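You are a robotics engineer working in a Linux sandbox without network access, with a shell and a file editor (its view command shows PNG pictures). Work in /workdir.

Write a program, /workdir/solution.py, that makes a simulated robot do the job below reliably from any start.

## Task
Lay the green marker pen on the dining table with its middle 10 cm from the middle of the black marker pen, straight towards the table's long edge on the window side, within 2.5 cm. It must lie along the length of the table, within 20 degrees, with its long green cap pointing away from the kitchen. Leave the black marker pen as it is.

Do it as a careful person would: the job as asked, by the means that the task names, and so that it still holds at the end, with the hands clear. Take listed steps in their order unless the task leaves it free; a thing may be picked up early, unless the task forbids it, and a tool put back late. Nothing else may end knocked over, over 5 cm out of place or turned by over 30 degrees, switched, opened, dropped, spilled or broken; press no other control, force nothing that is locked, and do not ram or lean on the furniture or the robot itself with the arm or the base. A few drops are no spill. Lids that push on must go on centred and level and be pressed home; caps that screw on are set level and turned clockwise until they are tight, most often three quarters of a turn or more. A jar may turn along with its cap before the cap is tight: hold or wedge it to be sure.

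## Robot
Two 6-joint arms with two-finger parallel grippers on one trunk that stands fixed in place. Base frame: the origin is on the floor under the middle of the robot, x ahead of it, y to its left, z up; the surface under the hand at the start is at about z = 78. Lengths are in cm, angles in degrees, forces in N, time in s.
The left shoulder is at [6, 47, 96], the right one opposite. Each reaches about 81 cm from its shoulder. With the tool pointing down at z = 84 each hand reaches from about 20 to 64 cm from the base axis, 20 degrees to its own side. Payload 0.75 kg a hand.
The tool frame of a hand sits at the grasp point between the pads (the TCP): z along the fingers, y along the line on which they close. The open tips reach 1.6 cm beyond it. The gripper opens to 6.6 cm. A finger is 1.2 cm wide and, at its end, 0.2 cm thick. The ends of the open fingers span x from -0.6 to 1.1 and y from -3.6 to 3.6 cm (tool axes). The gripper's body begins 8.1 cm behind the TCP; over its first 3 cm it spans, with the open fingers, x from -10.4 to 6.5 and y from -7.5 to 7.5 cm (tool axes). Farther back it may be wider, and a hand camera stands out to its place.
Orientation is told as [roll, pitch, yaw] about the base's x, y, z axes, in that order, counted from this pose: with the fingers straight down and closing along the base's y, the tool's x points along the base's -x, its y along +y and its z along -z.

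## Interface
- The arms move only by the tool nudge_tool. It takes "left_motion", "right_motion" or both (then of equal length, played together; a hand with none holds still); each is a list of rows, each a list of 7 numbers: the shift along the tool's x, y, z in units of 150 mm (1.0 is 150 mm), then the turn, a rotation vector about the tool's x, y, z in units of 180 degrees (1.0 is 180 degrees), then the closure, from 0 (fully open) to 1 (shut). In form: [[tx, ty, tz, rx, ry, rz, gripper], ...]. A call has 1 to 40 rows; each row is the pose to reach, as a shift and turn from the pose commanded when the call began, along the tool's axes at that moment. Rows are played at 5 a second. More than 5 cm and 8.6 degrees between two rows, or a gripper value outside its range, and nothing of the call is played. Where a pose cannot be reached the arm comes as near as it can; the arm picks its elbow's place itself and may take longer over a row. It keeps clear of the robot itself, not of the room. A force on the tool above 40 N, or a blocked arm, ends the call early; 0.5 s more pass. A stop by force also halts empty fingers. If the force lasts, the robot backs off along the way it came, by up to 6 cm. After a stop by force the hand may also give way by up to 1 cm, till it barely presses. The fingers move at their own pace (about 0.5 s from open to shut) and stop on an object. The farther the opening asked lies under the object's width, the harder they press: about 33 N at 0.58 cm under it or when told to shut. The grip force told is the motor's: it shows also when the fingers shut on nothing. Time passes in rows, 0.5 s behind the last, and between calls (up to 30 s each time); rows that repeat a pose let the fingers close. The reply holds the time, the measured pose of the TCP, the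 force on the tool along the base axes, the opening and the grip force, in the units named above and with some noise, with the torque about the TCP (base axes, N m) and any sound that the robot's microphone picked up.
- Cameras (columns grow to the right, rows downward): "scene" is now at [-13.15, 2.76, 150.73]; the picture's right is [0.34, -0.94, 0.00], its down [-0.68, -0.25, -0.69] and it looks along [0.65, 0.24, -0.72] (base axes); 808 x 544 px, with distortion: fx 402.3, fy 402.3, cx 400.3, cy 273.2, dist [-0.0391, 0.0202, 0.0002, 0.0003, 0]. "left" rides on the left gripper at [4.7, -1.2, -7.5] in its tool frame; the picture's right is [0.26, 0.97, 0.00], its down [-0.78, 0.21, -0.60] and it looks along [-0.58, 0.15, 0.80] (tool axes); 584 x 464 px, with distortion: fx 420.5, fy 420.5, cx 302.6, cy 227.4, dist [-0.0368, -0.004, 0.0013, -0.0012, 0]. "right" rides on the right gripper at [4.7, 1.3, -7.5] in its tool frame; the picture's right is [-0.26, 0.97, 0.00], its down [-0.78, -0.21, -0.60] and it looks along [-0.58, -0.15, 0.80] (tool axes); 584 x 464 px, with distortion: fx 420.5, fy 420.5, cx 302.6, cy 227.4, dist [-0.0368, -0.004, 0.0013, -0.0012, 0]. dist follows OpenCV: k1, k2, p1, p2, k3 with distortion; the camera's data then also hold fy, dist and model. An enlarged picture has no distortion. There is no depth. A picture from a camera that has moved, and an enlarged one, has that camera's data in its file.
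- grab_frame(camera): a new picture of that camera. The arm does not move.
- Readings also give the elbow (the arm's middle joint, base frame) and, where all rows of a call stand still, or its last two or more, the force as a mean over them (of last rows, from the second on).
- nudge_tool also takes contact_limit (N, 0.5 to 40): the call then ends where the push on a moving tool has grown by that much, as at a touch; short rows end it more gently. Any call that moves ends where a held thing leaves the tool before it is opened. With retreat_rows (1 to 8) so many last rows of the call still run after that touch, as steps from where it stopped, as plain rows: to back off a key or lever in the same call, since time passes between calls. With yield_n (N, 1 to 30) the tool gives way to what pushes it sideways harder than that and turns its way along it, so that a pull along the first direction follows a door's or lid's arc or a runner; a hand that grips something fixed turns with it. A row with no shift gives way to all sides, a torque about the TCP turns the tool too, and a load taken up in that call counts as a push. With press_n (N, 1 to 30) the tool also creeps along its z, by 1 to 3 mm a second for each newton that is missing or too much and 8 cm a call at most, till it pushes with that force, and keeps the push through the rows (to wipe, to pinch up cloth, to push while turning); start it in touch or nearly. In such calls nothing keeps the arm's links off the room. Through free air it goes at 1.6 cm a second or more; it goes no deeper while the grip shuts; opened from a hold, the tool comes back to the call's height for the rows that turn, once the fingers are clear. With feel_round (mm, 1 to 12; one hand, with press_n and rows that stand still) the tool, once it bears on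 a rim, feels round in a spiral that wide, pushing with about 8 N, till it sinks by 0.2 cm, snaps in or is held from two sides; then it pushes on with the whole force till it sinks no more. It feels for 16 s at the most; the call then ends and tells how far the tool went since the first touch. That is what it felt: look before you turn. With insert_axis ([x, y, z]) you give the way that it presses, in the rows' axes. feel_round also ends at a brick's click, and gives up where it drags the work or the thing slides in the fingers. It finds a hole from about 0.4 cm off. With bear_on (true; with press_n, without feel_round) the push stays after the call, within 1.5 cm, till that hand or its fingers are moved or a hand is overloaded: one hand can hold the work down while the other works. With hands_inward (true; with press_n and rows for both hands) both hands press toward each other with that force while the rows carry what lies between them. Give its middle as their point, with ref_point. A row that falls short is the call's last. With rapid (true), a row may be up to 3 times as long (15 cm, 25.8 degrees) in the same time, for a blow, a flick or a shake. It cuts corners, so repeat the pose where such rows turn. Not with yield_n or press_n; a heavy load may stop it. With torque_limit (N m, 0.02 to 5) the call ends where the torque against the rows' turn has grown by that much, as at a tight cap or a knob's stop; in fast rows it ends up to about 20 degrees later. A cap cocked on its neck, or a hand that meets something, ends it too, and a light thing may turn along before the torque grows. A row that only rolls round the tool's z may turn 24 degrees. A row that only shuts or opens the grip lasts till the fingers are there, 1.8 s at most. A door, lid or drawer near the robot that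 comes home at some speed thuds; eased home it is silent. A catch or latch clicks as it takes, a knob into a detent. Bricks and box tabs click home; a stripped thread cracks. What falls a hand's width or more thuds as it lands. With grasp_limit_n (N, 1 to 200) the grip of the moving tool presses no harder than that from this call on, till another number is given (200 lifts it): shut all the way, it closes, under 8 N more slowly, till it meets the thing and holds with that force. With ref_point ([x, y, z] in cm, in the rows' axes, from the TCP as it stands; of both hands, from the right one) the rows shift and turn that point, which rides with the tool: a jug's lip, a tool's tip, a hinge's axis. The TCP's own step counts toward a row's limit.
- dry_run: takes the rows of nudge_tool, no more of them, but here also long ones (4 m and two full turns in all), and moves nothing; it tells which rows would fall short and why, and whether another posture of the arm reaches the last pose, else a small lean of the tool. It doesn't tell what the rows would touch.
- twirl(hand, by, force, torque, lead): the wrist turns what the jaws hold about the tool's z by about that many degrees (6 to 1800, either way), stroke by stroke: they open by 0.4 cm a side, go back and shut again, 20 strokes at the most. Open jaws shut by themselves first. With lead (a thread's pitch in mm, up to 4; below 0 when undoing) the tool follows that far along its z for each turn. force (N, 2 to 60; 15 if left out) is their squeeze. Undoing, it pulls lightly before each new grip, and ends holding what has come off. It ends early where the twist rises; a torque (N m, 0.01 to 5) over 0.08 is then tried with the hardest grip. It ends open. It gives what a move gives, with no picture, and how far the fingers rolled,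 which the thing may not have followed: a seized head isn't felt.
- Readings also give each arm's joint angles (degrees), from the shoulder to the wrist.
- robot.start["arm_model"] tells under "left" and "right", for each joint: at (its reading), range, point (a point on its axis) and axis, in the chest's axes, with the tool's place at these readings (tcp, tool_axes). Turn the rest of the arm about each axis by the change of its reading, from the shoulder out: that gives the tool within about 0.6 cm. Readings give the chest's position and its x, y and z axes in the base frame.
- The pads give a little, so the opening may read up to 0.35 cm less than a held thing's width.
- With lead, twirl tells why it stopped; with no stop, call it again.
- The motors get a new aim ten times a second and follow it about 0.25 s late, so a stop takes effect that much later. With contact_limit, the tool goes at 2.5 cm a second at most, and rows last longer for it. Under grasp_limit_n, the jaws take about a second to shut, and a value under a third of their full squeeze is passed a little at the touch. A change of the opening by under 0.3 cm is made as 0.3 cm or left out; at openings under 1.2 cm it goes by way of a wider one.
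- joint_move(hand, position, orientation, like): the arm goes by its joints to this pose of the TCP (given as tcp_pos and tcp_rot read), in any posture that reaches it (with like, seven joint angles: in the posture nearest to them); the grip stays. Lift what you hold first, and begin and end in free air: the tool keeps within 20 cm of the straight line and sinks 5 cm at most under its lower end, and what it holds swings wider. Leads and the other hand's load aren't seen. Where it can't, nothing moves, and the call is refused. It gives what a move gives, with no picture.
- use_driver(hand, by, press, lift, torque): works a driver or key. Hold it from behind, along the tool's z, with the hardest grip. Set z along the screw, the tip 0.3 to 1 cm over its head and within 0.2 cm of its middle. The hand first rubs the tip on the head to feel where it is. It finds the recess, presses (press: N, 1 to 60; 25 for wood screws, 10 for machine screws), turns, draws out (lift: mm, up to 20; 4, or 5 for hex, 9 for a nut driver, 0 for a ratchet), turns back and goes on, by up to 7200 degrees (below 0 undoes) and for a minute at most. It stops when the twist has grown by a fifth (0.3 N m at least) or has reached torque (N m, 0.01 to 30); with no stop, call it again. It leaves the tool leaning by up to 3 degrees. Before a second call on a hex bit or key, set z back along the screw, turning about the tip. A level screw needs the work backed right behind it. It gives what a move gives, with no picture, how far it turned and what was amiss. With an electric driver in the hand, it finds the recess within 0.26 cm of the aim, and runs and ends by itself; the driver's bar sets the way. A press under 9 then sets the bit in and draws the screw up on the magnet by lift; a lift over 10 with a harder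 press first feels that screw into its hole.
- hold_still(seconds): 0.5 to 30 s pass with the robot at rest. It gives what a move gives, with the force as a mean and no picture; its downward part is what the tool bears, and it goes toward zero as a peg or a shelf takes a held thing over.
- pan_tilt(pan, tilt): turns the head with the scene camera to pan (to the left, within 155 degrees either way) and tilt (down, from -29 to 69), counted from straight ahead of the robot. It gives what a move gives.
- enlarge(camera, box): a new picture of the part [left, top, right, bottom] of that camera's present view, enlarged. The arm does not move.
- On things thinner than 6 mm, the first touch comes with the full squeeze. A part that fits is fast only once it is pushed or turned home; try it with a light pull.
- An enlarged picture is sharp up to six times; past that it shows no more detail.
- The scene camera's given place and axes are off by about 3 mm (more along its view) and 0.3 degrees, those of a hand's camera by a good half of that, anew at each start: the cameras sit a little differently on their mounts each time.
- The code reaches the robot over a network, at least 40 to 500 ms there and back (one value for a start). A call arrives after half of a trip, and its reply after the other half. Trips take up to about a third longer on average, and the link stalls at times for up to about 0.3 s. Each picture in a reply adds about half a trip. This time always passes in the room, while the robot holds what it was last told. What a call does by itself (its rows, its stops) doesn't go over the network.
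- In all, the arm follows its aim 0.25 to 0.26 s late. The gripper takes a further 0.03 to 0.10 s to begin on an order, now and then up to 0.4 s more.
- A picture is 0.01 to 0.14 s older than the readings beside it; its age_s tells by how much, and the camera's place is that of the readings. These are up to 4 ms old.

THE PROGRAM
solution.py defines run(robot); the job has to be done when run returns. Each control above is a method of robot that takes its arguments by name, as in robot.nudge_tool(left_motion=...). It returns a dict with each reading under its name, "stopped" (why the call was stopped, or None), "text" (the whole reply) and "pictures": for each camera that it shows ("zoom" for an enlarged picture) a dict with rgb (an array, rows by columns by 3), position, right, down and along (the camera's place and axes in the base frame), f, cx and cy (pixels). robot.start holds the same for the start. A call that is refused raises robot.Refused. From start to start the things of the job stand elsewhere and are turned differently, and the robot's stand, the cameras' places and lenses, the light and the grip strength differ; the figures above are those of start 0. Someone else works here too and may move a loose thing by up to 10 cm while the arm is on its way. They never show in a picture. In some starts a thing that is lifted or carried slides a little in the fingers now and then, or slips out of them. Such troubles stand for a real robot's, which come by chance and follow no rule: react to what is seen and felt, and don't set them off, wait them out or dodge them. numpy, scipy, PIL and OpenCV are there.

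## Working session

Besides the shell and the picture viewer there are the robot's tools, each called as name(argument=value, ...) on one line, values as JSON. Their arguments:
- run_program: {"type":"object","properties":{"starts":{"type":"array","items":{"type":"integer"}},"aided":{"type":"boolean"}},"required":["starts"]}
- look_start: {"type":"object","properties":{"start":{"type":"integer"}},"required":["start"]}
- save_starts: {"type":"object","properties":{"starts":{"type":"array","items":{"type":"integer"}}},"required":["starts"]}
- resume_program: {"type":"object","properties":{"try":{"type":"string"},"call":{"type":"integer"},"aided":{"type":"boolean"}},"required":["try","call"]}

Start 0 reads:
clock: 0.0
left_tcp_pos: [39.69, 13.26, 97.42]
left_tcp_rot: [0.7, 0.6, -0.1]
left_wrist_force: [0.8, 0.3, 0.5]
left_wrist_torque: [-0.03, -0.01, 0.0]
left_opening: 6.61
left_grasp_force: 0.1
left_joint angles: [45.1, 25.1, 0.0, 71.1, 0.0, 84.7, 44.9]
left_elbow: [18.8, 34.21, 120.61]
right_tcp_pos: [31.68, -15.93, 107.92]
right_tcp_rot: [-0.5, 0.2, 0.0]
right_wrist_force: [-0.3, -0.8, -0.4]
right_wrist_torque: [0.01, -0.03, -0.02]
right_opening: 6.61
right_grasp_force: 0.0
right_joint angles: [50.5, 9.1, 0.0, 74.7, -0.1, 96.7, 50.5]
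right_elbow: [12.79, -38.79, 124.69]
chest position: [-0.01, -0.0, 96.0]
chest axes: [[1.0, 0.0, 0.0], [0.0, 1.0, 0.0], [0.0, 0.0, 1.0]]
head pan, tilt: [20.1, 46.2]
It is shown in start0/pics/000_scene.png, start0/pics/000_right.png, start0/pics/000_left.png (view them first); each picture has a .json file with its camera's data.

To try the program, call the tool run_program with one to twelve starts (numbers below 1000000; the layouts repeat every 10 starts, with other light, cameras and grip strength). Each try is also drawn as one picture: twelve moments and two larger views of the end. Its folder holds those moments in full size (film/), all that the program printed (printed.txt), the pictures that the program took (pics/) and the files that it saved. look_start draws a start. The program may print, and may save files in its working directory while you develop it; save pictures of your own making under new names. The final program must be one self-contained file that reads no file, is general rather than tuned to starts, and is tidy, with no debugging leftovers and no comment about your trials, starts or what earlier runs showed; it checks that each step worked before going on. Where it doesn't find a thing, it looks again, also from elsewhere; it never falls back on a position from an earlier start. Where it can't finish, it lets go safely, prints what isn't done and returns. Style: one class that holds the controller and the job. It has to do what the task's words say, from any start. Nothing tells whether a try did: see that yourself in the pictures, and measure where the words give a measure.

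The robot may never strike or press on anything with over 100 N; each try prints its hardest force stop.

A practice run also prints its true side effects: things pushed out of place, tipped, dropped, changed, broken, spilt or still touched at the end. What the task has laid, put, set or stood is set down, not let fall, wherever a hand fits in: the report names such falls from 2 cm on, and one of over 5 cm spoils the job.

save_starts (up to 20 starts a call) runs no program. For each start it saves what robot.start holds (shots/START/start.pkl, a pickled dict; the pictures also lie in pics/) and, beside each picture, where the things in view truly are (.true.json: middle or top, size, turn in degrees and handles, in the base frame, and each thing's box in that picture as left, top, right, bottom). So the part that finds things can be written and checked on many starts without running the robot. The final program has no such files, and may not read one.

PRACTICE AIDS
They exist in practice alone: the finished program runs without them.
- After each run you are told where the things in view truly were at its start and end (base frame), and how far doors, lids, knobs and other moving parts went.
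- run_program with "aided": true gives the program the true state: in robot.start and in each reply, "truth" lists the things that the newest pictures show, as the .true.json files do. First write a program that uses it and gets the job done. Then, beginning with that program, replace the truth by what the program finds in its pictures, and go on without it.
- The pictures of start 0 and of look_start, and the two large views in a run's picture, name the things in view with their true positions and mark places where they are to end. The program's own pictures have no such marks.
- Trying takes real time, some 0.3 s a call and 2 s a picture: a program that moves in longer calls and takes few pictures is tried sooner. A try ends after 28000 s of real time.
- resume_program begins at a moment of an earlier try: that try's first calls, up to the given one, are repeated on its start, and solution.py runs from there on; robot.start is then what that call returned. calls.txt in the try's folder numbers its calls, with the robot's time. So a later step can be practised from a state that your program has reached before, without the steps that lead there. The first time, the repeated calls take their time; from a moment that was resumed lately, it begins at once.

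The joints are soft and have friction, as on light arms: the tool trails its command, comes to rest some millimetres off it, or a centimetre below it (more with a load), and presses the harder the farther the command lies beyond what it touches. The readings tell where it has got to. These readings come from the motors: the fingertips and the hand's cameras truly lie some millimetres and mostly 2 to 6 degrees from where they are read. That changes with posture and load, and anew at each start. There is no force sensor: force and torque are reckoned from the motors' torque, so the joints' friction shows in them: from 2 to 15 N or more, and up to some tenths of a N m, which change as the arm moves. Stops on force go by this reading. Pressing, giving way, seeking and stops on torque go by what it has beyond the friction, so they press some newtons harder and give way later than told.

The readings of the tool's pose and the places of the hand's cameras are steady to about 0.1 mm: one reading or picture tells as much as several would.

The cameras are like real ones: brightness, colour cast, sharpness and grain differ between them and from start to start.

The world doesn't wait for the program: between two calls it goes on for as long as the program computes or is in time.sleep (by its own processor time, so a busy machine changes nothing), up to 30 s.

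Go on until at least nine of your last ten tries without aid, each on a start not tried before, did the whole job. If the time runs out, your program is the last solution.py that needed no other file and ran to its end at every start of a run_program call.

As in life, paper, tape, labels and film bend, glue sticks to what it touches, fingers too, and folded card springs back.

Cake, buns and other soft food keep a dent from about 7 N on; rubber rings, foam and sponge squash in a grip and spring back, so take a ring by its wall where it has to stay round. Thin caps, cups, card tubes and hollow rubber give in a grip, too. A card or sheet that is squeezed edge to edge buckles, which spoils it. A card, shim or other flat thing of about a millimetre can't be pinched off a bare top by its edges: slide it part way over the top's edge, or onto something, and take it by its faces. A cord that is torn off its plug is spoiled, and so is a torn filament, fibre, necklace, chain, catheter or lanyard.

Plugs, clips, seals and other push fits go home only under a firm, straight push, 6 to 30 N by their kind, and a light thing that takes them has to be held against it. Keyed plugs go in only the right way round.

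```bash
cd /workdir && ls -laR . | head -50 && cat start0/pics/*.json && nproc && python3 -c "import cv2, numpy, scipy, sys; print(cv2.__version__, numpy.__version__, scipy.__version__, sys.version)"
```

```text
.:
total 16
drwxr-xr-x  4 agent agent 4096 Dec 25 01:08 .
drwxr-xr-x 22 root  root  4096 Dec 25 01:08 ..
drwxr-xr-x  2 agent agent 4096 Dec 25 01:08 pics
drwxr-xr-x  3 agent agent 4096 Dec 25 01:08 start0

./pics:
total 8
drwxr-xr-x 2 agent agent 4096 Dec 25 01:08 .
drwxr-xr-x 4 agent agent 4096 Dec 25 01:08 ..

./start0:
total 12
drwxr-xr-x 3 agent agent 4096 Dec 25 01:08 .
drwxr-xr-x 4 agent agent 4096 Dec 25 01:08 ..
drwxr-xr-x 2 agent agent 4096 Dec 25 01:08 pics

./start0/pics:
total 1180
drwxr-xr-x 2 agent agent   4096 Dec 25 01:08 .
drwxr-xr-x 3 agent agent   4096 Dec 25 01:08 ..
-rw-r--r-- 1 agent agent    271 Jan  1  1970 000_left.json
-rw-r--r-- 1 agent agent 295804 Jan  1  1970 000_left.png
-rw-r--r-- 1 agent agent    278 Jan  1  1970 000_right.json
-rw-r--r-- 1 agent agent 289899 Jan  1  1970 000_right.png
-rw-r--r-- 1 agent agent    274 Jan  1  1970 000_scene.json
-rw-r--r-- 1 agent agent 594661 Jan  1  1970 000_scene.png
{"position": [35.01, 11.9, 104.99], "right": [-0.2544, 0.967, 0.0139], "down": [0.7822, 0.1972, 0.591], "along": [0.5688, 0.1612, -0.8065], "f": 420.5, "cx": 302.6, "cy": 227.4, "fy": 420.5, "dist": [-0.0368, -0.004, 0.0013, -0.0012, 0], "model": "radial", "age_s": 0.08}{"position": [26.98, -14.67, 115.42], "right": [0.2562, 0.9666, -0.0094], "down": [0.7784, -0.2005, 0.5949], "along": [0.5732, -0.1597, -0.8038], "f": 420.5, "cx": 302.6, "cy": 227.4, "fy": 420.5, "dist": [-0.0368, -0.004, 0.0013, -0.0012, 0], "model": "radial", "age_s": 0.098}{"position": [-13.15, 2.76, 150.73], "right": [0.3441, -0.9389, 0.0], "down": [-0.6775, -0.2483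, -0.6923], "along": [0.6501, 0.2383, -0.7216], "f": 402.3, "cx": 400.3, "cy": 273.2, "fy": 402.3, "dist": [-0.0391, 0.0202, 0.0002, 0.0003, 0], "model": "radial", "age_s": 0.105}2
4.12.0 2.3.5 1.16.1 3.13.15 (main, Aug  5 2026, 12:25:43) [GCC 15.3.0]
```

View /workdir/start0/pics/000_scene.png

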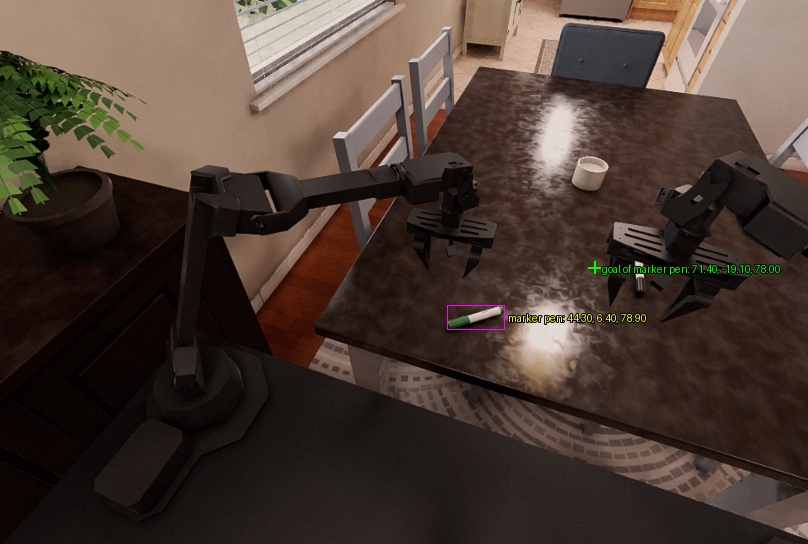

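View /workdir/start0/pics/000_left.png

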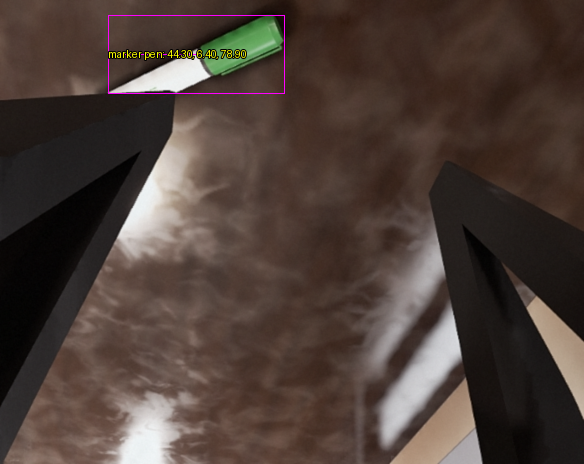

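View /workdir/start0/pics/000_right.png

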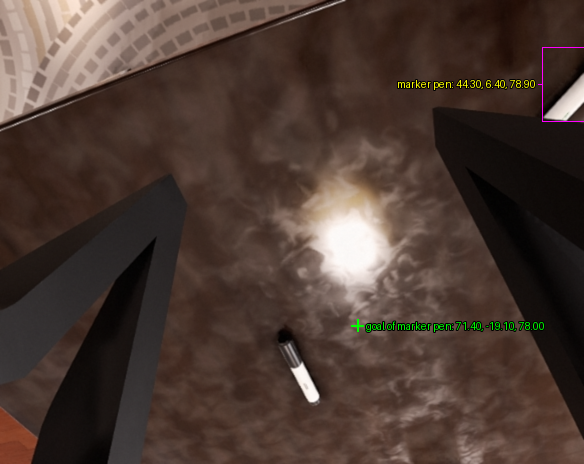

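save_starts(starts=[0,1,2,3,4,5,6,7,8,9,10,11,12,13,14,15,16,17,18,19])

```text
shots/0: start.pkl, pics/000_scene.true.json, pics/000_right.true.json, pics/000_left.true.json
shots/1: start.pkl, pics/000_scene.true.json, pics/000_right.true.json, pics/000_left.true.json
shots/2: start.pkl, pics/000_scene.true.json, pics/000_right.true.json, pics/000_left.true.json
shots/3: start.pkl, pics/000_scene.true.json, pics/000_right.true.json, pics/000_left.true.json
shots/4: start.pkl, pics/000_scene.true.json, pics/000_right.true.json, pics/000_left.true.json
shots/5: start.pkl, pics/000_scene.true.json, pics/000_right.true.json, pics/000_left.true.json
shots/6: start.pkl, pics/000_scene.true.json, pics/000_right.true.json, pics/000_left.true.json
shots/7: start.pkl, pics/000_scene.true.json, pics/000_right.true.json, pics/000_left.true.json
shots/8: start.pkl, pics/000_scene.true.json, pics/000_right.true.json, pics/000_left.true.json
shots/9: start.pkl, pics/000_scene.true.json, pics/000_right.true.json, pics/000_left.true.json
shots/10: start.pkl, pics/000_scene.true.json, pics/000_right.true.json, pics/000_left.true.json
shots/11: start.pkl, pics/000_scene.true.json, pics/000_right.true.json, pics/000_left.true.json
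shots/12: start.pkl, pics/000_scene.true.json, pics/000_right.true.json, pics/000_left.true.json
shots/13: start.pkl, pics/000_scene.true.json, pics/000_right.true.json, pics/000_left.true.json
shots/14: start.pkl, pics/000_scene.true.json, pics/000_right.true.json, pics/000_left.true.json
shots/15: start.pkl, pics/000_scene.true.json, pics/000_right.true.json, pics/000_left.true.json
shots/16: start.pkl, pics/000_scene.true.json, pics/000_right.true.json, pics/000_left.true.json
shots/17: start.pkl, pics/000_scene.true.json, pics/000_right.true.json, pics/000_left.true.json
shots/18: start.pkl, pics/000_scene.true.json, pics/000_right.true.json, pics/000_left.true.json
shots/19: start.pkl, pics/000_scene.true.json, pics/000_right.true.json, pics/000_left.true.json
```

```bash
cd /workdir && ls -R shots/0 && for i in 0 1 2 3 4 5 6 7 8 9 10 11; do echo "== $i"; cat shots/$i/pics/000_scene.true.json; echo; done; python3 -c "
import pickle
d=pickle.load(open('shots/0/start.pkl','rb'))
for k,v in d.items():
    if k=='pictures':
        for c,p in v.items(): print(c,{a:(b if a!='rgb' else b.shape) for a,b in p.items()})
    else: print(k,':',repr(v))
"
```

```text
shots/0:
pics
start.pkl

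shots/0/pics:
000_left.json
000_left.png
000_left.true.json
000_right.json
000_right.png
000_right.true.json
000_scene.json
000_scene.png
000_scene.true.json
== 0
{"time_s": 0.0, "things": [{"name": "marker pen", "centre": [44.3, 6.4, 78.9], "size": [13.5, 2.0, 1.8], "yaw": 130.0, "tilt": 0, "foot_top_z": [78.0, 79.8], "box": [447, 305, 504, 329]}]}
== 1
{"time_s": 0.0, "things": [{"name": "marker pen", "centre": [51.6, 6.1, 78.9], "size": [13.5, 2.0, 1.8], "yaw": 130.0, "tilt": 0, "foot_top_z": [78.0, 79.8], "box": [314, 257, 356, 292]}, {"name": "marker pen", "centre": [56.2, -9.1, 78.9], "size": [13.5, 2.0, 1.8], "yaw": -180.0, "tilt": 0, "foot_top_z": [78.0, 79.8], "box": [390, 243, 398, 276]}]}
== 2
{"time_s": 0.0, "things": [{"name": "marker pen", "centre": [45.1, -10.1, 78.9], "size": [13.5, 2.0, 1.8], "yaw": 130.0, "tilt": 0, "foot_top_z": [78.0, 79.8], "box": [462, 188, 505, 211]}, {"name": "marker pen", "centre": [49.1, -32.5, 78.9], "size": [13.5, 2.0, 1.8], "yaw": -180.0, "tilt": 0, "foot_top_z": [78.0, 79.8], "box": [560, 183, 568, 224]}]}
== 3
{"time_s": 0.0, "things": [{"name": "marker pen", "centre": [55.1, 2.6, 78.9], "size": [13.5, 2.0, 1.8], "yaw": 130.0, "tilt": 0, "foot_top_z": [78.0, 79.8], "box": [345, 311, 386, 343]}, {"name": "marker pen", "centre": [57.5, -22.6, 78.9], "size": [13.5, 2.0, 1.8], "yaw": -180.0, "tilt": 0, "foot_top_z": [78.0, 79.8], "box": [447, 296, 463, 333]}]}
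== 4
{"time_s": 0.0, "things": [{"name": "marker pen", "centre": [47.6, 5.2, 78.9], "size": [13.5, 2.0, 1.8], "yaw": 130.0, "tilt": 0, "foot_top_z": [78.0, 79.8], "box": [398, 333, 442, 358]}, {"name": "marker pen", "centre": [72.4, 1.1, 78.9], "size": [13.5, 2.0, 1.8], "yaw": -180.0, "tilt": 0, "foot_top_z": [78.0, 79.8], "box": [437, 272, 445, 303]}]}
== 5
{"time_s": 0.0, "things": [{"name": "marker pen", "centre": [58.0, 19.2, 78.9], "size": [13.5, 2.0, 1.8], "yaw": 130.0, "tilt": 0, "foot_top_z": [78.0, 79.8], "box": [297, 303, 343, 331]}, {"name": "marker pen", "centre": [65.8, -21.0, 78.9], "size": [13.5, 2.0, 1.8], "yaw": -180.0, "tilt": 0, "foot_top_z": [78.0, 79.8]}]}
== 6
{"time_s": 0.0, "things": [{"name": "marker pen", "centre": [45.2, -1.0, 78.9], "size": [13.5, 2.0, 1.8], "yaw": 130.0, "tilt": 0, "foot_top_z": [78.0, 79.8], "box": [458, 262, 507, 283]}, {"name": "marker pen", "centre": [56.3, -35.6, 78.9], "size": [13.5, 2.0, 1.8], "yaw": -180.0, "tilt": 0, "foot_top_z": [78.0, 79.8], "box": [618, 251, 629, 294]}]}
== 7
{"time_s": 0.0, "things": [{"name": "marker pen", "centre": [51.2, -2.6, 78.9], "size": [13.5, 2.0, 1.8], "yaw": 130.0, "tilt": 0, "foot_top_z": [78.0, 79.8], "box": [430, 330, 476, 357]}, {"name": "marker pen", "centre": [64.8, -24.0, 78.9], "size": [13.5, 2.0, 1.8], "yaw": -180.0, "tilt": 0, "foot_top_z": [78.0, 79.8], "box": [531, 300, 541, 334]}]}
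== 8
{"time_s": 0.0, "things": [{"name": "marker pen", "centre": [51.0, 0.2, 78.9], "size": [13.5, 2.0, 1.8], "yaw": 130.0, "tilt": 0, "foot_top_z": [78.0, 79.8], "box": [335, 244, 380, 281]}, {"name": "marker pen", "centre": [69.2, -24.6, 78.9], "size": [13.5, 2.0, 1.8], "yaw": -180.0, "tilt": 0, "foot_top_z": [78.0, 79.8], "box": [437, 197, 448, 220]}]}
== 9
{"time_s": 0.0, "things": [{"name": "marker pen", "centre": [51.1, 5.7, 78.9], "size": [13.5, 2.0, 1.8], "yaw": 130.0, "tilt": 0, "foot_top_z": [78.0, 79.8], "box": [410, 283, 459, 308]}, {"name": "marker pen", "centre": [62.0, -28.1, 78.9], "size": [13.5, 2.0, 1.8], "yaw": -180.0, "tilt": 0, "foot_top_z": [78.0, 79.8], "box": [562, 270, 574, 304]}]}
== 10
{"time_s": 0.0, "things": [{"name": "marker pen", "centre": [44.3, 6.4, 78.9], "size": [13.5, 2.0, 1.8], "yaw": 130.0, "tilt": 0, "foot_top_z": [78.0, 79.8], "box": [363, 285, 410, 315]}, {"name": "marker pen", "centre": [71.4, -29.1, 78.9], "size": [13.5, 2.0, 1.8], "yaw": -180.0, "tilt": 0, "foot_top_z": [78.0, 79.8], "box": [504, 217, 516, 251]}]}
== 11
{"time_s": 0.0, "things": [{"name": "marker pen", "centre": [51.6, 6.1, 78.9], "size": [13.5, 2.0, 1.8], "yaw": 130.0, "tilt": 0, "foot_top_z": [78.0, 79.8], "box": [298, 230, 348, 271]}, {"name": "marker pen", "centre": [56.2, -9.1, 78.9], "size": [13.5, 2.0, 1.8], "yaw": -180.0, "tilt": 0, "foot_top_z": [78.0, 79.8], "box": [382, 205, 397, 251]}]}
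stopped : None
text : 'clock: 0.0\nleft_tcp_pos: [39.69, 13.26, 97.42]\nleft_tcp_rot: [0.7, 0.6, -0.1]\nleft_wrist_force: [0.8, 0.3, 0.5]\nleft_wrist_torque: [-0.03, -0.01, 0.0]\nleft_opening: 6.61\nleft_grasp_force: 0.1\nleft_joint angles: [45.1, 25.1, 0.0, 71.1, 0.0, 84.7, 44.9]\nleft_elbow: [18.8, 34.21, 120.61]\nright_tcp_pos: [31.68, -15.93, 107.92]\nright_tcp_rot: [-0.5, 0.2, 0.0]\nright_wrist_force: [-0.3, -0.8, -0.4]\nright_wrist_torque: [0.01, -0.03, -0.02]\nright_opening: 6.61\nright_grasp_force: 0.0\nright_joint angles: [50.5, 9.1, 0.0, 74.7, -0.1, 96.7, 50.5]\nright_elbow: [12.79, -38.79, 124.69]\nchest position: [-0.01, -0.0, 96.0]\nchest axes: [[1.0, 0.0, 0.0], [0.0, 1.0, 0.0], [0.0, 0.0, 1.0]]\nhead pan, tilt: [20.1, 46.2]'
clock : 0.0
left_tcp_pos : [39.69, 13.26, 97.42]
left_tcp_rot : [0.7, 0.6, -0.1]
left_wrist_force : [0.8, 0.3, 0.5]
left_wrist_torque : [-0.03, -0.01, 0.0]
left_opening : 6.61
left_grasp_force : 0.1
left_joint angles : [45.1, 25.1, 0.0, 71.1, 0.0, 84.7, 44.9]
left_elbow : [18.8, 34.21, 120.61]
right_tcp_pos : [31.68, -15.93, 107.92]
right_tcp_rot : [-0.5, 0.2, 0.0]
right_wrist_force : [-0.3, -0.8, -0.4]
right_wrist_torque : [0.01, -0.03, -0.02]
right_opening : 6.61
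right_grasp_force : 0.0
right_joint angles : [50.5, 9.1, 0.0, 74.7, -0.1, 96.7, 50.5]
right_elbow : [12.79, -38.79, 124.69]
chest position : [-0.01, -0.0, 96.0]
chest axes : [[1.0, 0.0, 0.0], [0.0, 1.0, 0.0], [0.0, 0.0, 1.0]]
head pan, tilt : [20.1, 46.2]
scene {'position': array([-13.15,   2.76, 150.73]), 'right': array([ 0.3441, -0.9389,  0.    ]), 'down': array([-0.6775, -0.2483, -0.6923]), 'along': array([ 0.6501,  0.2383, -0.7216]), 'f': 402.3, 'cx': 400.3, 'cy': 273.2, 'fy': 402.3, 'dist': array([-0.0391,  0.0202,  0.0002,  0.0003,  0.    ]), 'model': 'radial', 'age_s': 0.105, 'rgb': (544, 808, 3)}
right {'position': array([ 26.98, -14.67, 115.42]), 'right': array([ 0.2562,  0.9666, -0.0094]), 'down': array([ 0.7784, -0.2005,  0.5949]), 'along': array([ 0.5732, -0.1597, -0.8038]), 'f': 420.5, 'cx': 302.6, 'cy': 227.4, 'fy': 420.5, 'dist': array([-0.0368, -0.004 ,  0.0013, -0.0012,  0.    ]), 'model': 'radial', 'age_s': 0.098, 'rgb': (464, 584, 3)}
left {'position': array([ 35.01,  11.9 , 104.99]), 'right': array([-0.2544,  0.967 ,  0.0139]), 'down': array([0.7822, 0.1972, 0.591 ]), 'along': array([ 0.5688,  0.1612, -0.8065]), 'f': 420.5, 'cx': 302.6, 'cy': 227.4, 'fy': 420.5, 'dist': array([-0.0368, -0.004 ,  0.0013, -0.0012,  0.    ]), 'model': 'radial', 'age_s': 0.08, 'rgb': (464, 584, 3)}
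arm_model : {'left': {'at': [45.09, 25.13, 0.01, 71.07, -0.04, 84.69, 44.93], 'range': [[-175.0, 175.0], [-104.0, 70.0], [0.0, 0.0], [2.0, 178.0], [-175.0, 175.0], [-105.0, 126.0], [-175.0, 175.0]], 'point': [[6.0, 47.0, -4.8], [6.0, 47.0, 0.0], [6.0, 47.0, 0.0], [18.8, 34.16, 24.63], [32.84, 20.08, 22.47], [39.86, 13.04, 21.39], [39.75, 13.16, 10.92]], 'axis': [[0.0, 0.0, -1.0], [0.7082, 0.706, 0.0], [0.0, 0.0, 0.0], [0.7082, 0.706, 0.0], [-0.7019, 0.7041, 0.1079], [0.7083, 0.706, 0.0007], [0.0105, -0.0114, 0.9999]], 'slides': [False, False, False, False, False, False, False], 'tcp': [39.66, 13.26, 1.42], 'tool_axes': [[-1.0, 0.0021, 0.0097], [0.0022, 0.9999, 0.0114], [-0.0097, 0.0114, -0.9999]]}, 'right': {'at': [50.5, 9.15, 0.0, 74.73, -0.1, 96.67, 50.48], 'range': [[-175.0, 175.0], [-104.0, 70.0], [0.0, 0.0], [2.0, 178.0], [-175.0, 175.0], [-105.0, 126.0], [-175.0, 175.0]], 'point': [[6.0, -47.0, -4.81], [6.0, -47.0, 0.0], [6.0, -47.0, 0.0], [12.77, -38.78, 28.67], [25.42, -23.44, 30.8], [31.75, -15.77, 31.87], [31.7, -15.85, 21.4]], 'axis': [[0.0, 0.0, 1.0], [-0.7716, 0.6361, 0.0], [0.0, 0.0, 0.0], [-0.7716, 0.6361, 0.0], [0.6324, 0.7672, 0.1066], [-0.7715, 0.6362, -0.0018], [-0.0047, -0.0085, -1.0]], 'slides': [False, False, False, False, False, False, False], 'tcp': [31.66, -15.94, 11.9], 'tool_axes': [[-1.0, 0.0006, 0.0039], [0.0006, 1.0, -0.0085], [-0.0039, -0.0085, -1.0]]}}
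```

```bash
cd /workdir && cat > montage.py <<'EOF'
import sys, cv2, numpy as np
def montage(files, out, cols=3, scale=1.0):
    ims=[cv2.imread(f) for f in files]
    ims=[cv2.resize(i,None,fx=scale,fy=scale,interpolation=cv2.INTER_AREA) if scale!=1 else i for i in ims]
    h=max(i.shape[0] for i in ims); w=max(i.shape[1] for i in ims)
    rows=(len(ims)+cols-1)//cols
    M=np.zeros((rows*h,cols*w,3),np.uint8)
    for k,i in enumerate(ims):
        r,c=divmod(k,cols); M[r*h:r*h+i.shape[0],c*w:c*w+i.shape[1]]=i
        cv2.putText(M,files[k][-28:],(c*w+5,r*h+15),0,0.45,(0,255,255),1)
    cv2.imwrite(out,M)
if __name__=='__main__':
    montage(sys.argv[4:],sys.argv[1],int(sys.argv[2]),float(sys.argv[3]))
EOF
mkdir -p v; python3 montage.py v/a.png 2 1 shots/{1,2,3,4}/pics/000_scene.png;python3 montage.py v/b.png 2 1 shots/{5,6,7,8}/pics/000_scene.png; python3 montage.py v/c.png 3 0.75 shots/{9,10,11,12,13,14,15,16,17}/pics/000_scene.png
python3 -c "
import pickle
for i in range(20):
    d=pickle.load(open(f'shots/{i}/start.pkl','rb'))
    p=d['pictures']['scene']
    print(i,d['left_tcp_pos'],d['left_tcp_rot'],d['right_tcp_pos'],d['right_tcp_rot'],d['chest position'],d['head pan, tilt'],p['position'],p['f'],p['rgb'].shape, d['pictures']['left']['f'],d['pictures']['left']['rgb'].shape, d['arm_model']['left']['point'][1])
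"
```

```text
0 [39.69, 13.26, 97.42] [0.7, 0.6, -0.1] [31.68, -15.93, 107.92] [-0.5, 0.2, 0.0] [-0.01, -0.0, 96.0] [20.1, 46.2] [-13.15   2.76 150.73] 402.3 (544, 808, 3) 420.5 (464, 584, 3) [6.0, 47.0, 0.0]
1 [26.3, 12.24, 107.44] [0.5, 0.2, 0.0] [33.87, -10.26, 98.95] [-0.7, 0.5, 0.1] [0.0, 0.0, 95.99] [-9.0, 48.4] [-12.96  -1.23 150.42] 367.7 (544, 808, 3) 420.5 (464, 584, 3) [6.0, 47.0, 0.0]
2 [35.4, -0.23, 98.59] [0.6, 0.5, -0.2] [42.54, -41.99, 99.61] [0.0, 0.6, 0.1] [-0.01, 0.01, 96.02] [12.1, 64.6] [-14.72   1.28 148.45] 309.5 (544, 808, 3) 420.5 (464, 584, 3) [6.0, 47.0, 0.0]
3 [32.89, 13.27, 105.19] [0.6, 0.3, 0.0] [36.18, -20.97, 103.86] [-0.3, 0.5, 0.2] [-0.01, 0.02, 96.0] [-5.5, 38.7] [-12.15  -0.83 151.83] 357.7 (544, 808, 3) 420.5 (464, 584, 3) [6.0, 47.0, 0.0]
4 [39.36, 23.19, 98.22] [0.4, 0.4, -0.1] [34.82, -6.18, 97.33] [-0.7, 0.4, 0.1] [0.0, 0.01, 96.0] [8.9, 39.0] [-12.24   1.33 151.78] 337.9 (544, 808, 3) 420.5 (464, 584, 3) [6.0, 47.0, 0.0]
5 [35.73, 21.83, 102.73] [0.4, 0.4, -0.1] [34.09, -9.45, 100.03] [-0.7, 0.4, 0.1] [-0.0, -0.0, 96.0] [-1.9, 39.6] [-12.17  -0.28 151.7 ] 358.1 (544, 808, 3) 420.5 (464, 584, 3) [6.0, 47.0, 0.0]
6 [28.86, 3.17, 105.34] [0.7, 0.4, 0.0] [34.02, -24.31, 106.64] [-0.3, 0.5, 0.1] [-0.02, 0.02, 95.99] [17.7, 52.4] [-13.58   2.26 149.89] 351.7 (544, 808, 3) 420.5 (464, 584, 3) [6.0, 47.0, 0.0]
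7 [34.36, 8.28, 100.42] [0.6, 0.6, -0.1] [31.64, -15.96, 107.68] [-0.5, 0.4, 0.0] [0.01, -0.01, 96.0] [8.8, 39.3] [-12.26   1.3  151.73] 376.1 (544, 808, 3) 420.5 (464, 584, 3) [6.0, 47.0, 0.0]
8 [34.57, 7.76, 101.31] [0.7, 0.4, 0.0] [37.92, -17.61, 99.67] [-0.5, 0.5, 0.1] [0.01, 0.01, 96.0] [-8.5, 50.4] [-13.12  -1.14 150.16] 393.1 (544, 808, 3) 420.5 (464, 584, 3) [6.0, 47.0, 0.0]
9 [34.14, 9.37, 98.18] [0.6, 0.4, -0.1] [37.3, -18.91, 99.28] [-0.6, 0.6, 0.0] [0.01, 0.02, 96.0] [11.2, 45.3] [-12.75   1.57 150.85] 376.5 (544, 808, 3) 420.5 (464, 584, 3) [6.0, 47.0, 0.0]
10 [33.81, 10.6, 103.03] [0.7, 0.5, -0.1] [34.47, -23.77, 102.27] [-0.4, 0.2, 0.1] [-0.0, 0.0, 95.98] [2.7, 47.4] [-12.77   0.38 150.58] 358.4 (544, 808, 3) 420.5 (464, 584, 3) [6.0, 47.0, 0.0]
11 [36.75, 19.9, 98.49] [0.5, 0.5, -0.1] [37.28, -19.01, 100.28] [-0.6, 0.5, 0.1] [0.02, 0.01, 96.01] [-8.8, 51.7] [-13.24  -1.16 149.99] 429.5 (544, 808, 3) 420.5 (464, 584, 3) [6.0, 47.0, 0.0]
12 [35.02, 5.09, 96.95] [0.7, 0.5, 0.0] [45.96, -38.72, 104.55] [-0.1, 0.7, 0.1] [0.01, -0.01, 96.01] [18.4, 63.3] [-14.75   1.99 148.58] 395.5 (544, 808, 3) 420.5 (464, 584, 3) [6.0, 47.0, 0.0]
13 [28.13, 7.29, 107.74] [0.5, 0.3, -0.2] [31.68, -15.83, 103.25] [-0.4, 0.4, 0.1] [0.01, 0.02, 96.03] [22.0, 45.7] [-13.21   3.02 150.8 ] 417.4 (544, 808, 3) 420.5 (464, 584, 3) [6.0, 47.0, 0.0]
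14 [40.68, 30.08, 107.16] [0.4, 0.5, -0.1] [34.35, -8.55, 98.07] [-0.7, 0.3, 0.1] [0.01, 0.0, 96.0] [-6.1, 55.6] [-13.6   -0.75 149.48] 325.9 (544, 808, 3) 420.5 (464, 584, 3) [6.0, 47.0, 0.0]
15 [38.5, 16.36, 97.41] [0.5, 0.4, -0.1] [33.12, -12.58, 105.76] [-0.6, 0.4, 0.1] [0.01, -0.0, 96.0] [1.4, 51.7] [-13.16   0.19 149.98] 314.2 (544, 808, 3) 420.5 (464, 584, 3) [6.0, 47.0, 0.0]
16 [34.66, 7.3, 101.66] [0.6, 0.4, 0.0] [33.79, -31.07, 98.47] [-0.2, 0.6, 0.1] [0.01, -0.01, 95.99] [-9.8, 40.1] [-12.33  -1.44 151.61] 327.8 (544, 808, 3) 420.5 (464, 584, 3) [6.0, 47.0, 0.0]
17 [33.91, 10.08, 100.18] [0.5, 0.6, -0.1] [31.41, -16.36, 104.19] [-0.5, 0.4, 0.1] [-0.0, 0.01, 96.01] [22.1, 56.2] [-14.13   2.66 149.42] 374.4 (544, 808, 3) 420.5 (464, 584, 3) [6.0, 47.0, 0.0]
18 [34.47, 8.15, 98.2] [0.8, 0.4, -0.1] [30.9, -17.33, 107.32] [-0.5, 0.4, 0.0] [0.0, -0.01, 96.02] [-7.4, 47.5] [-12.84  -1.02 150.55] 403.4 (544, 808, 3) 420.5 (464, 584, 3) [6.0, 47.0, 0.0]
19 [27.41, 9.5, 106.48] [0.6, 0.3, -0.1] [38.27, -22.74, 104.5] [-0.4, 0.4, 0.1] [-0.01, 0.0, 96.01] [-2.6, 58.3] [-13.84  -0.3  149.16] 367.8 (544, 808, 3) 420.5 (464, 584, 3) [6.0, 47.0, 0.0]
```

View /workdir/v/a.png

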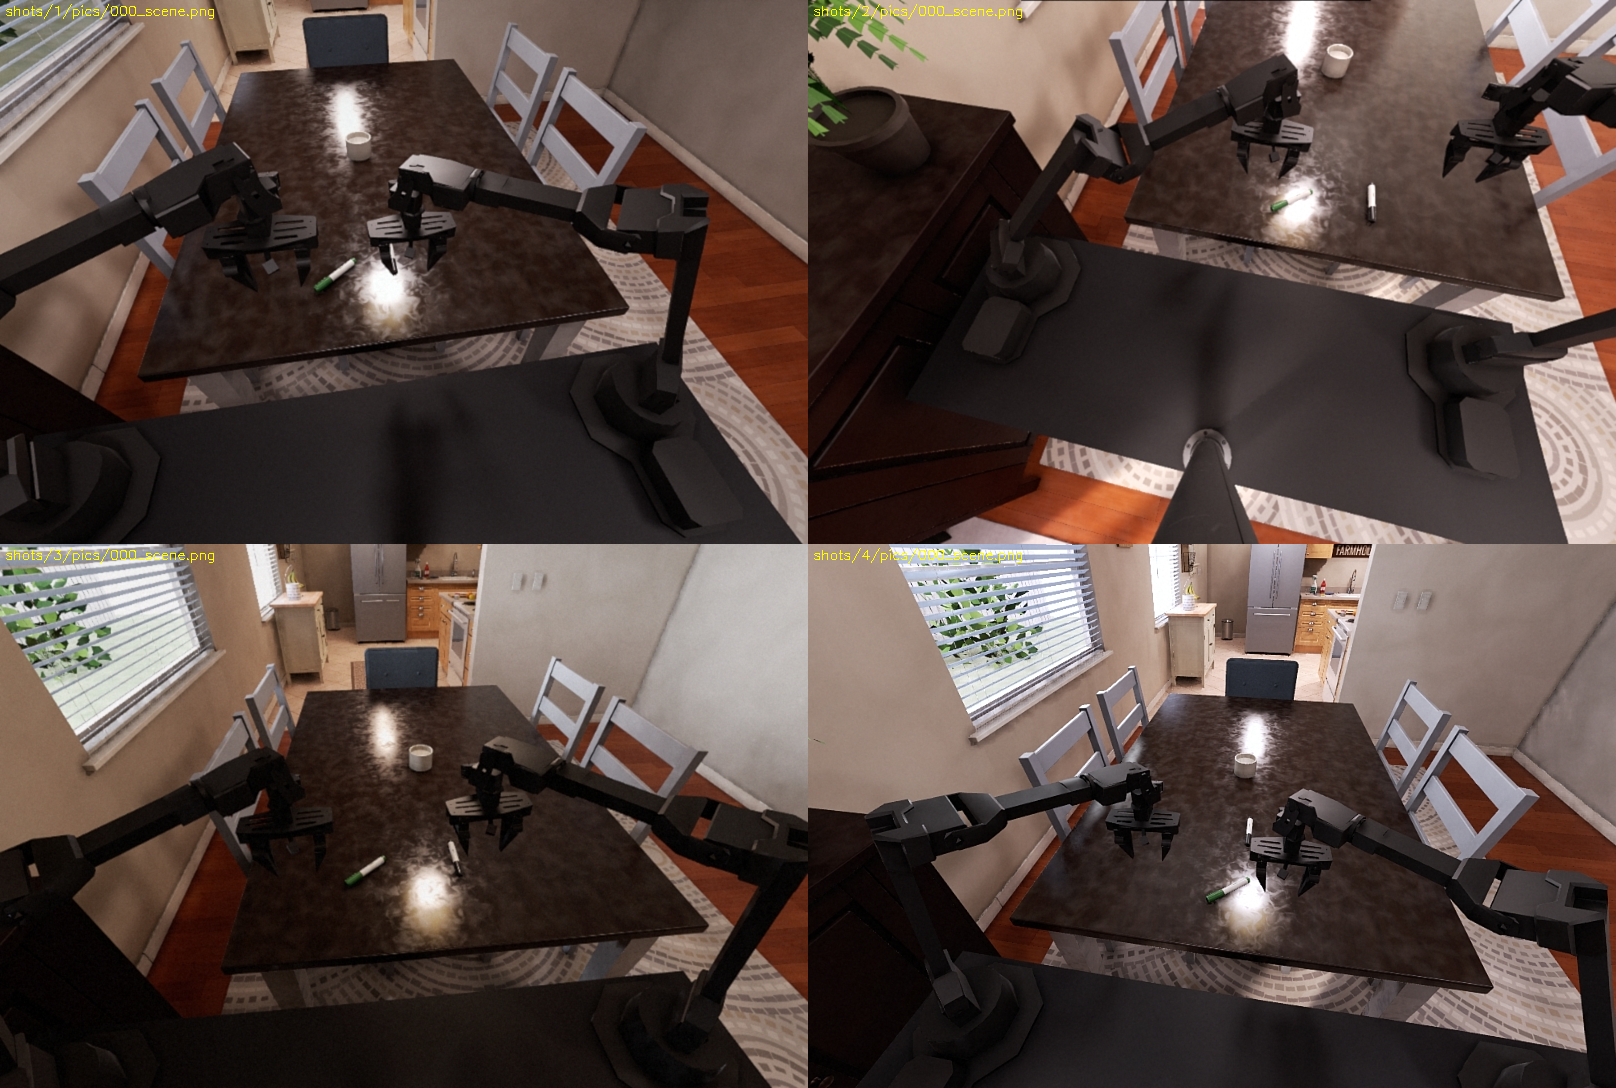

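View /workdir/v/b.png

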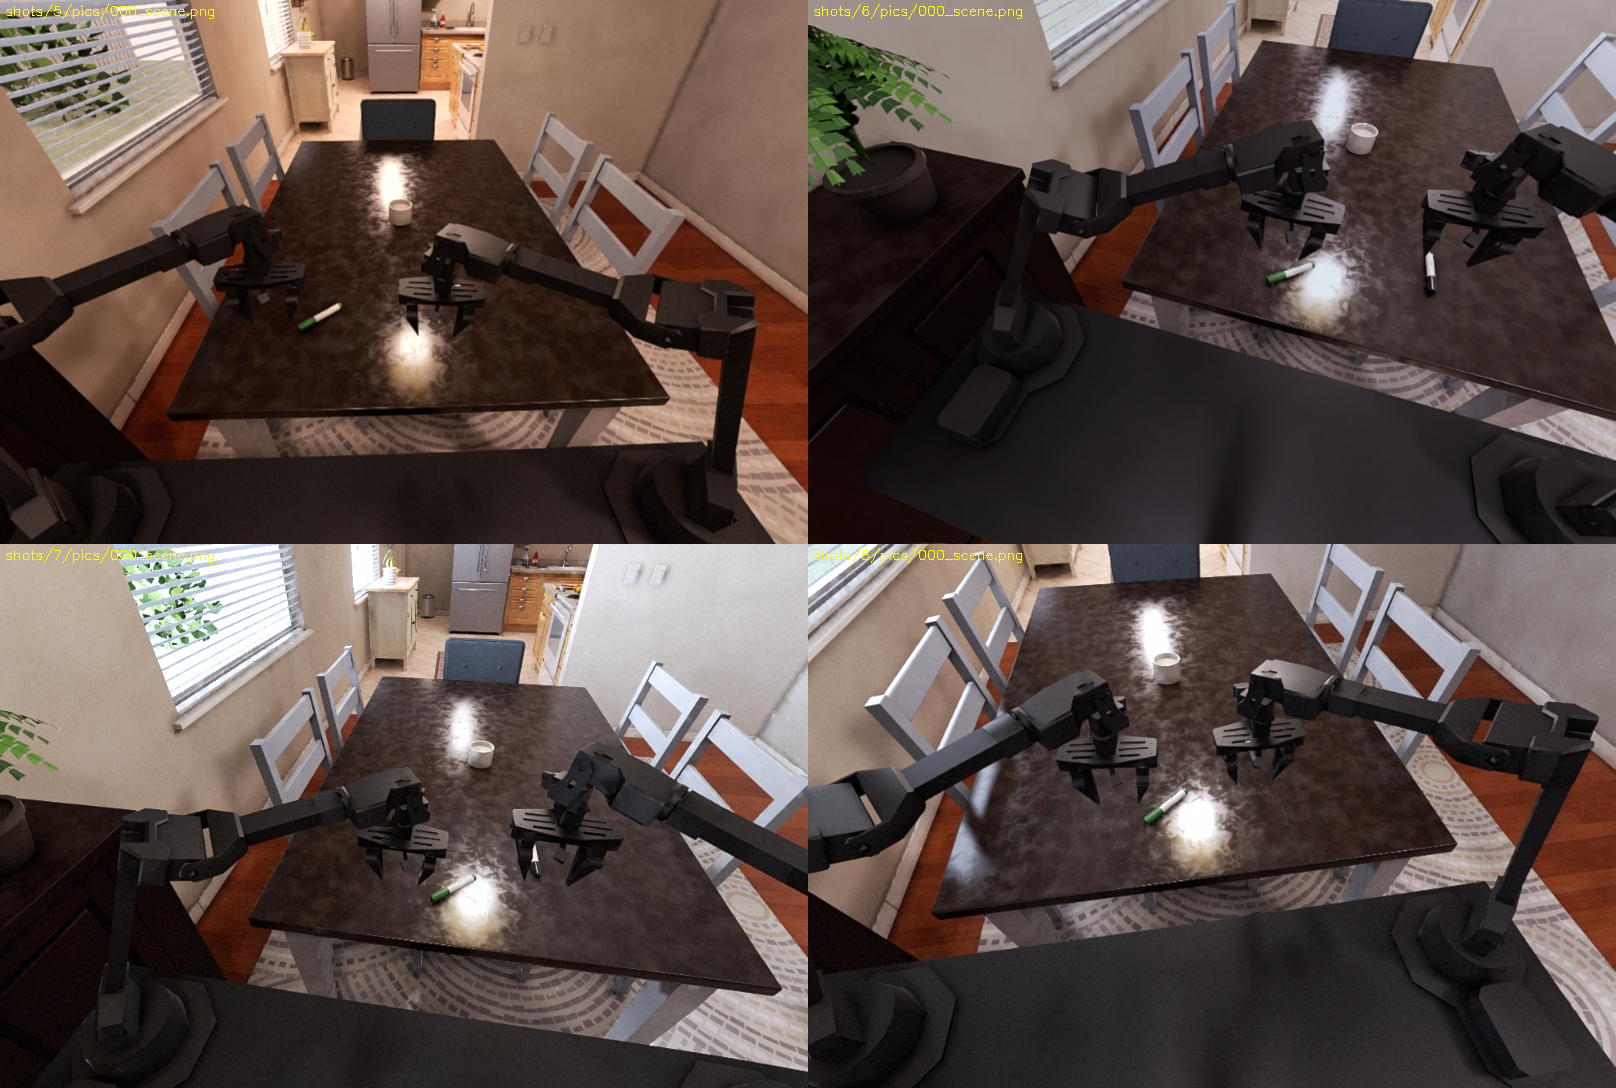

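View /workdir/v/c.png

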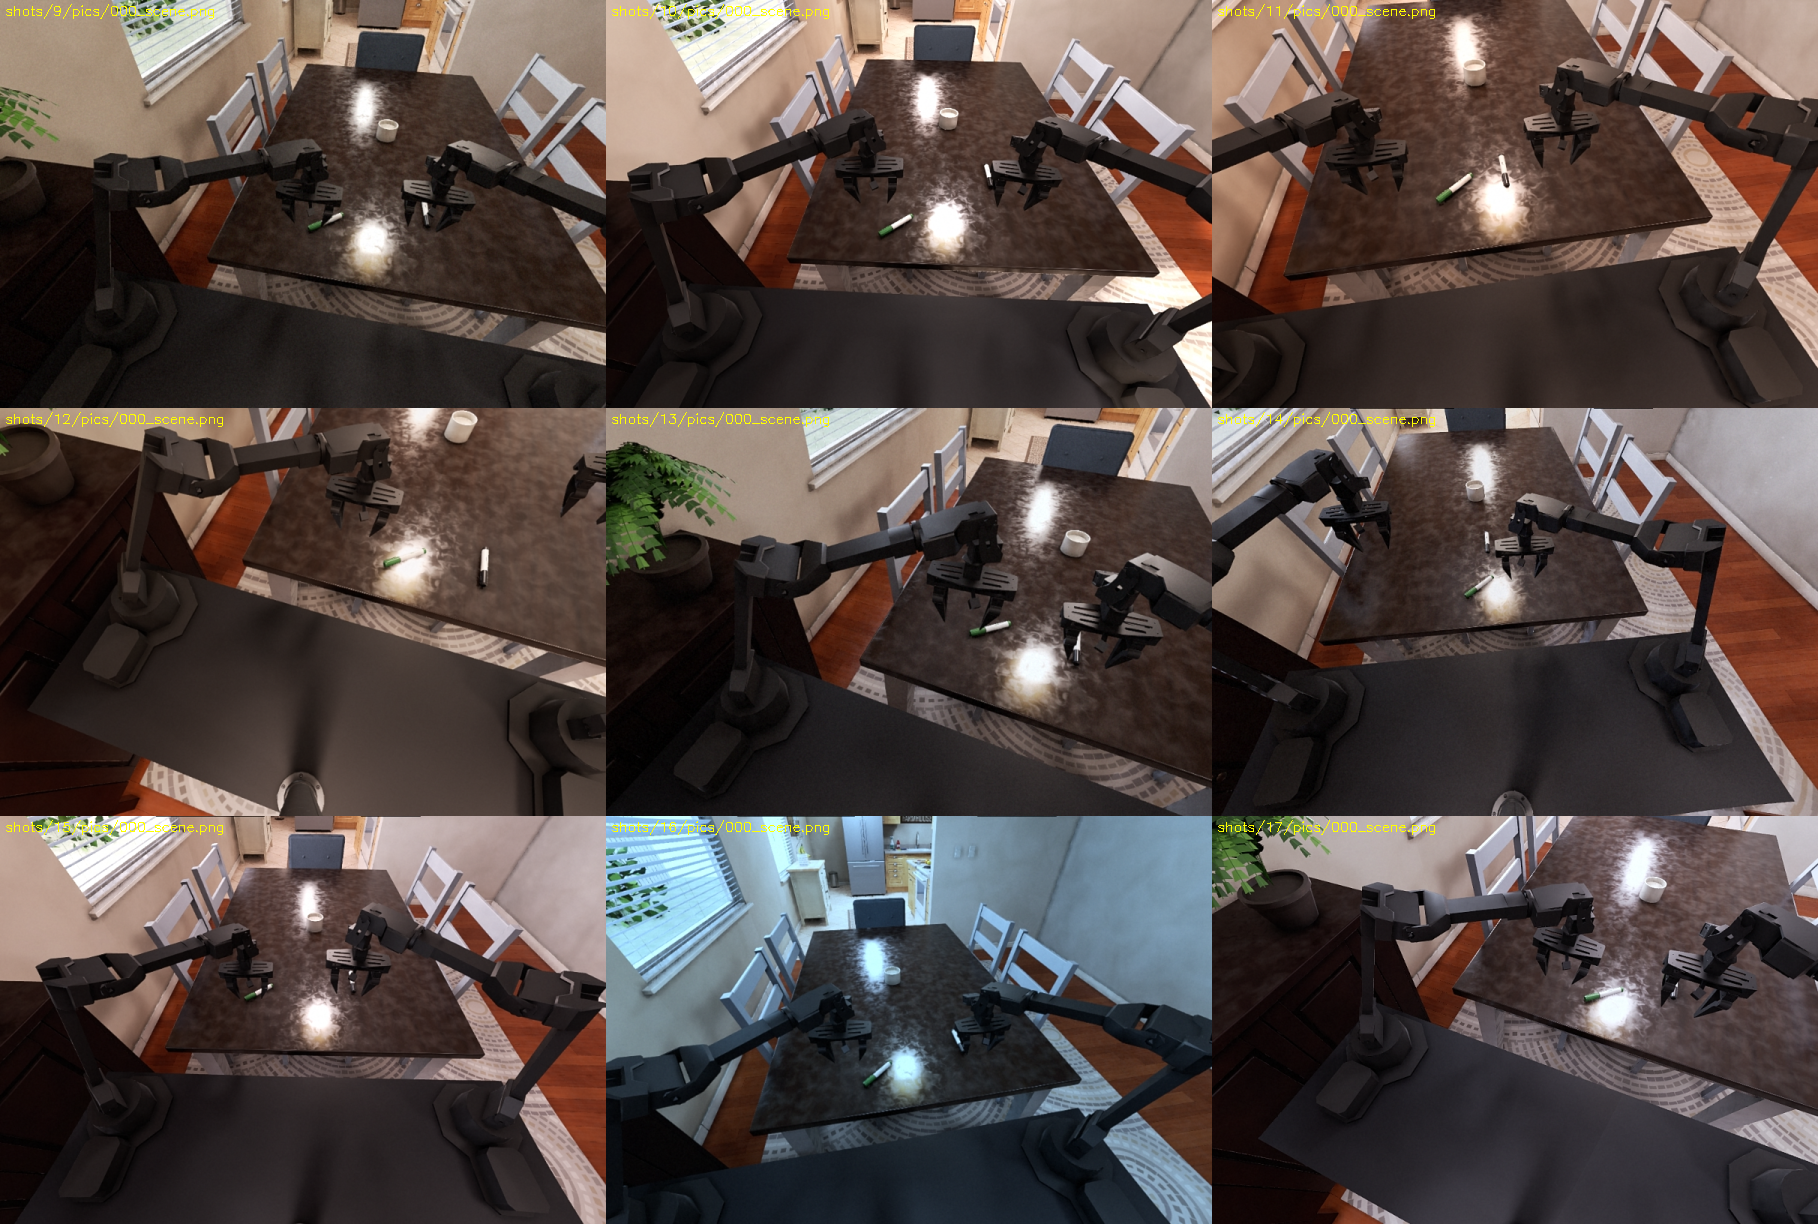

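```bash
cd /workdir && cat > devlib.py <<'EOF'
import numpy as np, cv2, pickle, time
from scipy.spatial.transform import Rotation as Rot
DOWN=np.diag([-1.,1.,-1.])
def rot_of(rpy): return Rot.from_euler('xyz',rpy,degrees=True).as_matrix()@DOWN
class Dev:
    def __init__(s,robot):
        s.r=robot; s.last=robot.start; s.grip={'left':0,'right':0}; s.log=[]
    def pose(s,h): return np.array(s.last[h+'_tcp_pos']), rot_of(s.last[h+'_tcp_rot'])
    def rows(s,h,p,R,n,g):
        p0,R0=s.pose(h)
        d=R0.T@(np.array(p)-p0); w=Rot.from_matrix(R0.T@R).as_rotvec()
        return [list(d*k/n/15)+list(w*k/n/np.pi)+[g] for k in range(1,n+1)]
    def steps(s,h,p,R,step=3.5):
        p0,R0=s.pose(h)
        return int(max(1,np.ceil(np.linalg.norm(np.array(p)-p0)/step),np.ceil(np.degrees(Rot.from_matrix(R0.T@R).magnitude())/7)))
    def move(s,step=3.5,hold=1,kw={},**t):
        n=max(s.steps(h,*v,step) for h,v in t.items())
        a={}
        for h,v in t.items():
            r=s.rows(h,*v,n,s.grip[h]); a[h+'_motion']=r+[r[-1]]*hold
        s.last=s.r.nudge_tool(**a,**kw)
        for h,v in t.items():
            print('move',h,np.round(v[0],2),'->',s.last[h+'_tcp_pos'],s.last[h+'_tcp_rot'],'F',s.last[h+'_wrist_force'],'op',s.last[h+'_opening'],'t',s.last['clock'],s.last['stopped'],list(s.last.get('pictures',{})))
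        return s.last
def proj(c,P):
    d=np.asarray(P,float)-c['position']
    z=d@c['along']; x=d@c['right']/z; y=d@c['down']/z
    if c.get('dist') is not None:
        k1,k2,p1,p2,k3=c['dist']; r=x*x+y*y; g=1+k1*r+k2*r*r+k3*r**3
        x,y=x*g+2*p1*x*y+p2*(r+2*x*x), y*g+p1*(r+2*y*y)+2*p2*x*y
    return np.stack([c['cx']+c['f']*x,c['cy']+c.get('fy',c['f'])*y],-1)
EOF
cat devlib.py > solution.py; cat >> solution.py <<'EOF'
def run(robot):
    d=Dev(robot)
    r=d.move(left=([30,42,103],DOWN),right=([30,-42,103],DOWN))
    print(r['text'])
    r=robot.pan_tilt(pan=0,tilt=40); print(r['text'], list(r.get('pictures',{})))
    if 'scene' not in r.get('pictures',{}):
        r=robot.grab_frame(camera='scene'); print(r['text'])
    out={'scene':r['pictures']['scene'],'truth':r.get('truth')}
    print(r.get('truth'))
    c=r['pictures']['scene']
    things=r['truth'] if isinstance(r['truth'],list) else r['truth']['things']
    out['zooms']=[]
    for t in things:
        u,v=proj(c,t['centre'])
        z=robot.enlarge(camera='scene',box=[int(u-60),int(v-40),int(u+60),int(v+40)])
        print(z['text']); p=z['pictures']['zoom']; print({k:(v if k!='rgb' else v.shape) for k,v in p.items()})
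        out['zooms'].append(p)
    u,v=proj(c,[58,-8,78])
    z=robot.enlarge(camera='scene',box=[int(u-170),int(v-100),int(u+170),int(v+100)])
    p=z['pictures']['zoom']; print({k:(v if k!='rgb' else v.shape) for k,v in p.items()})
    out['wide']=p
    r=robot.pan_tilt(pan=0,tilt=15)
    if 'scene' not in r.get('pictures',{}): r=robot.grab_frame(camera='scene')
    out['room']=r['pictures']['scene']
    pickle.dump(out,open('explore.pkl','wb'))
EOF
```

```text
(no output)
```

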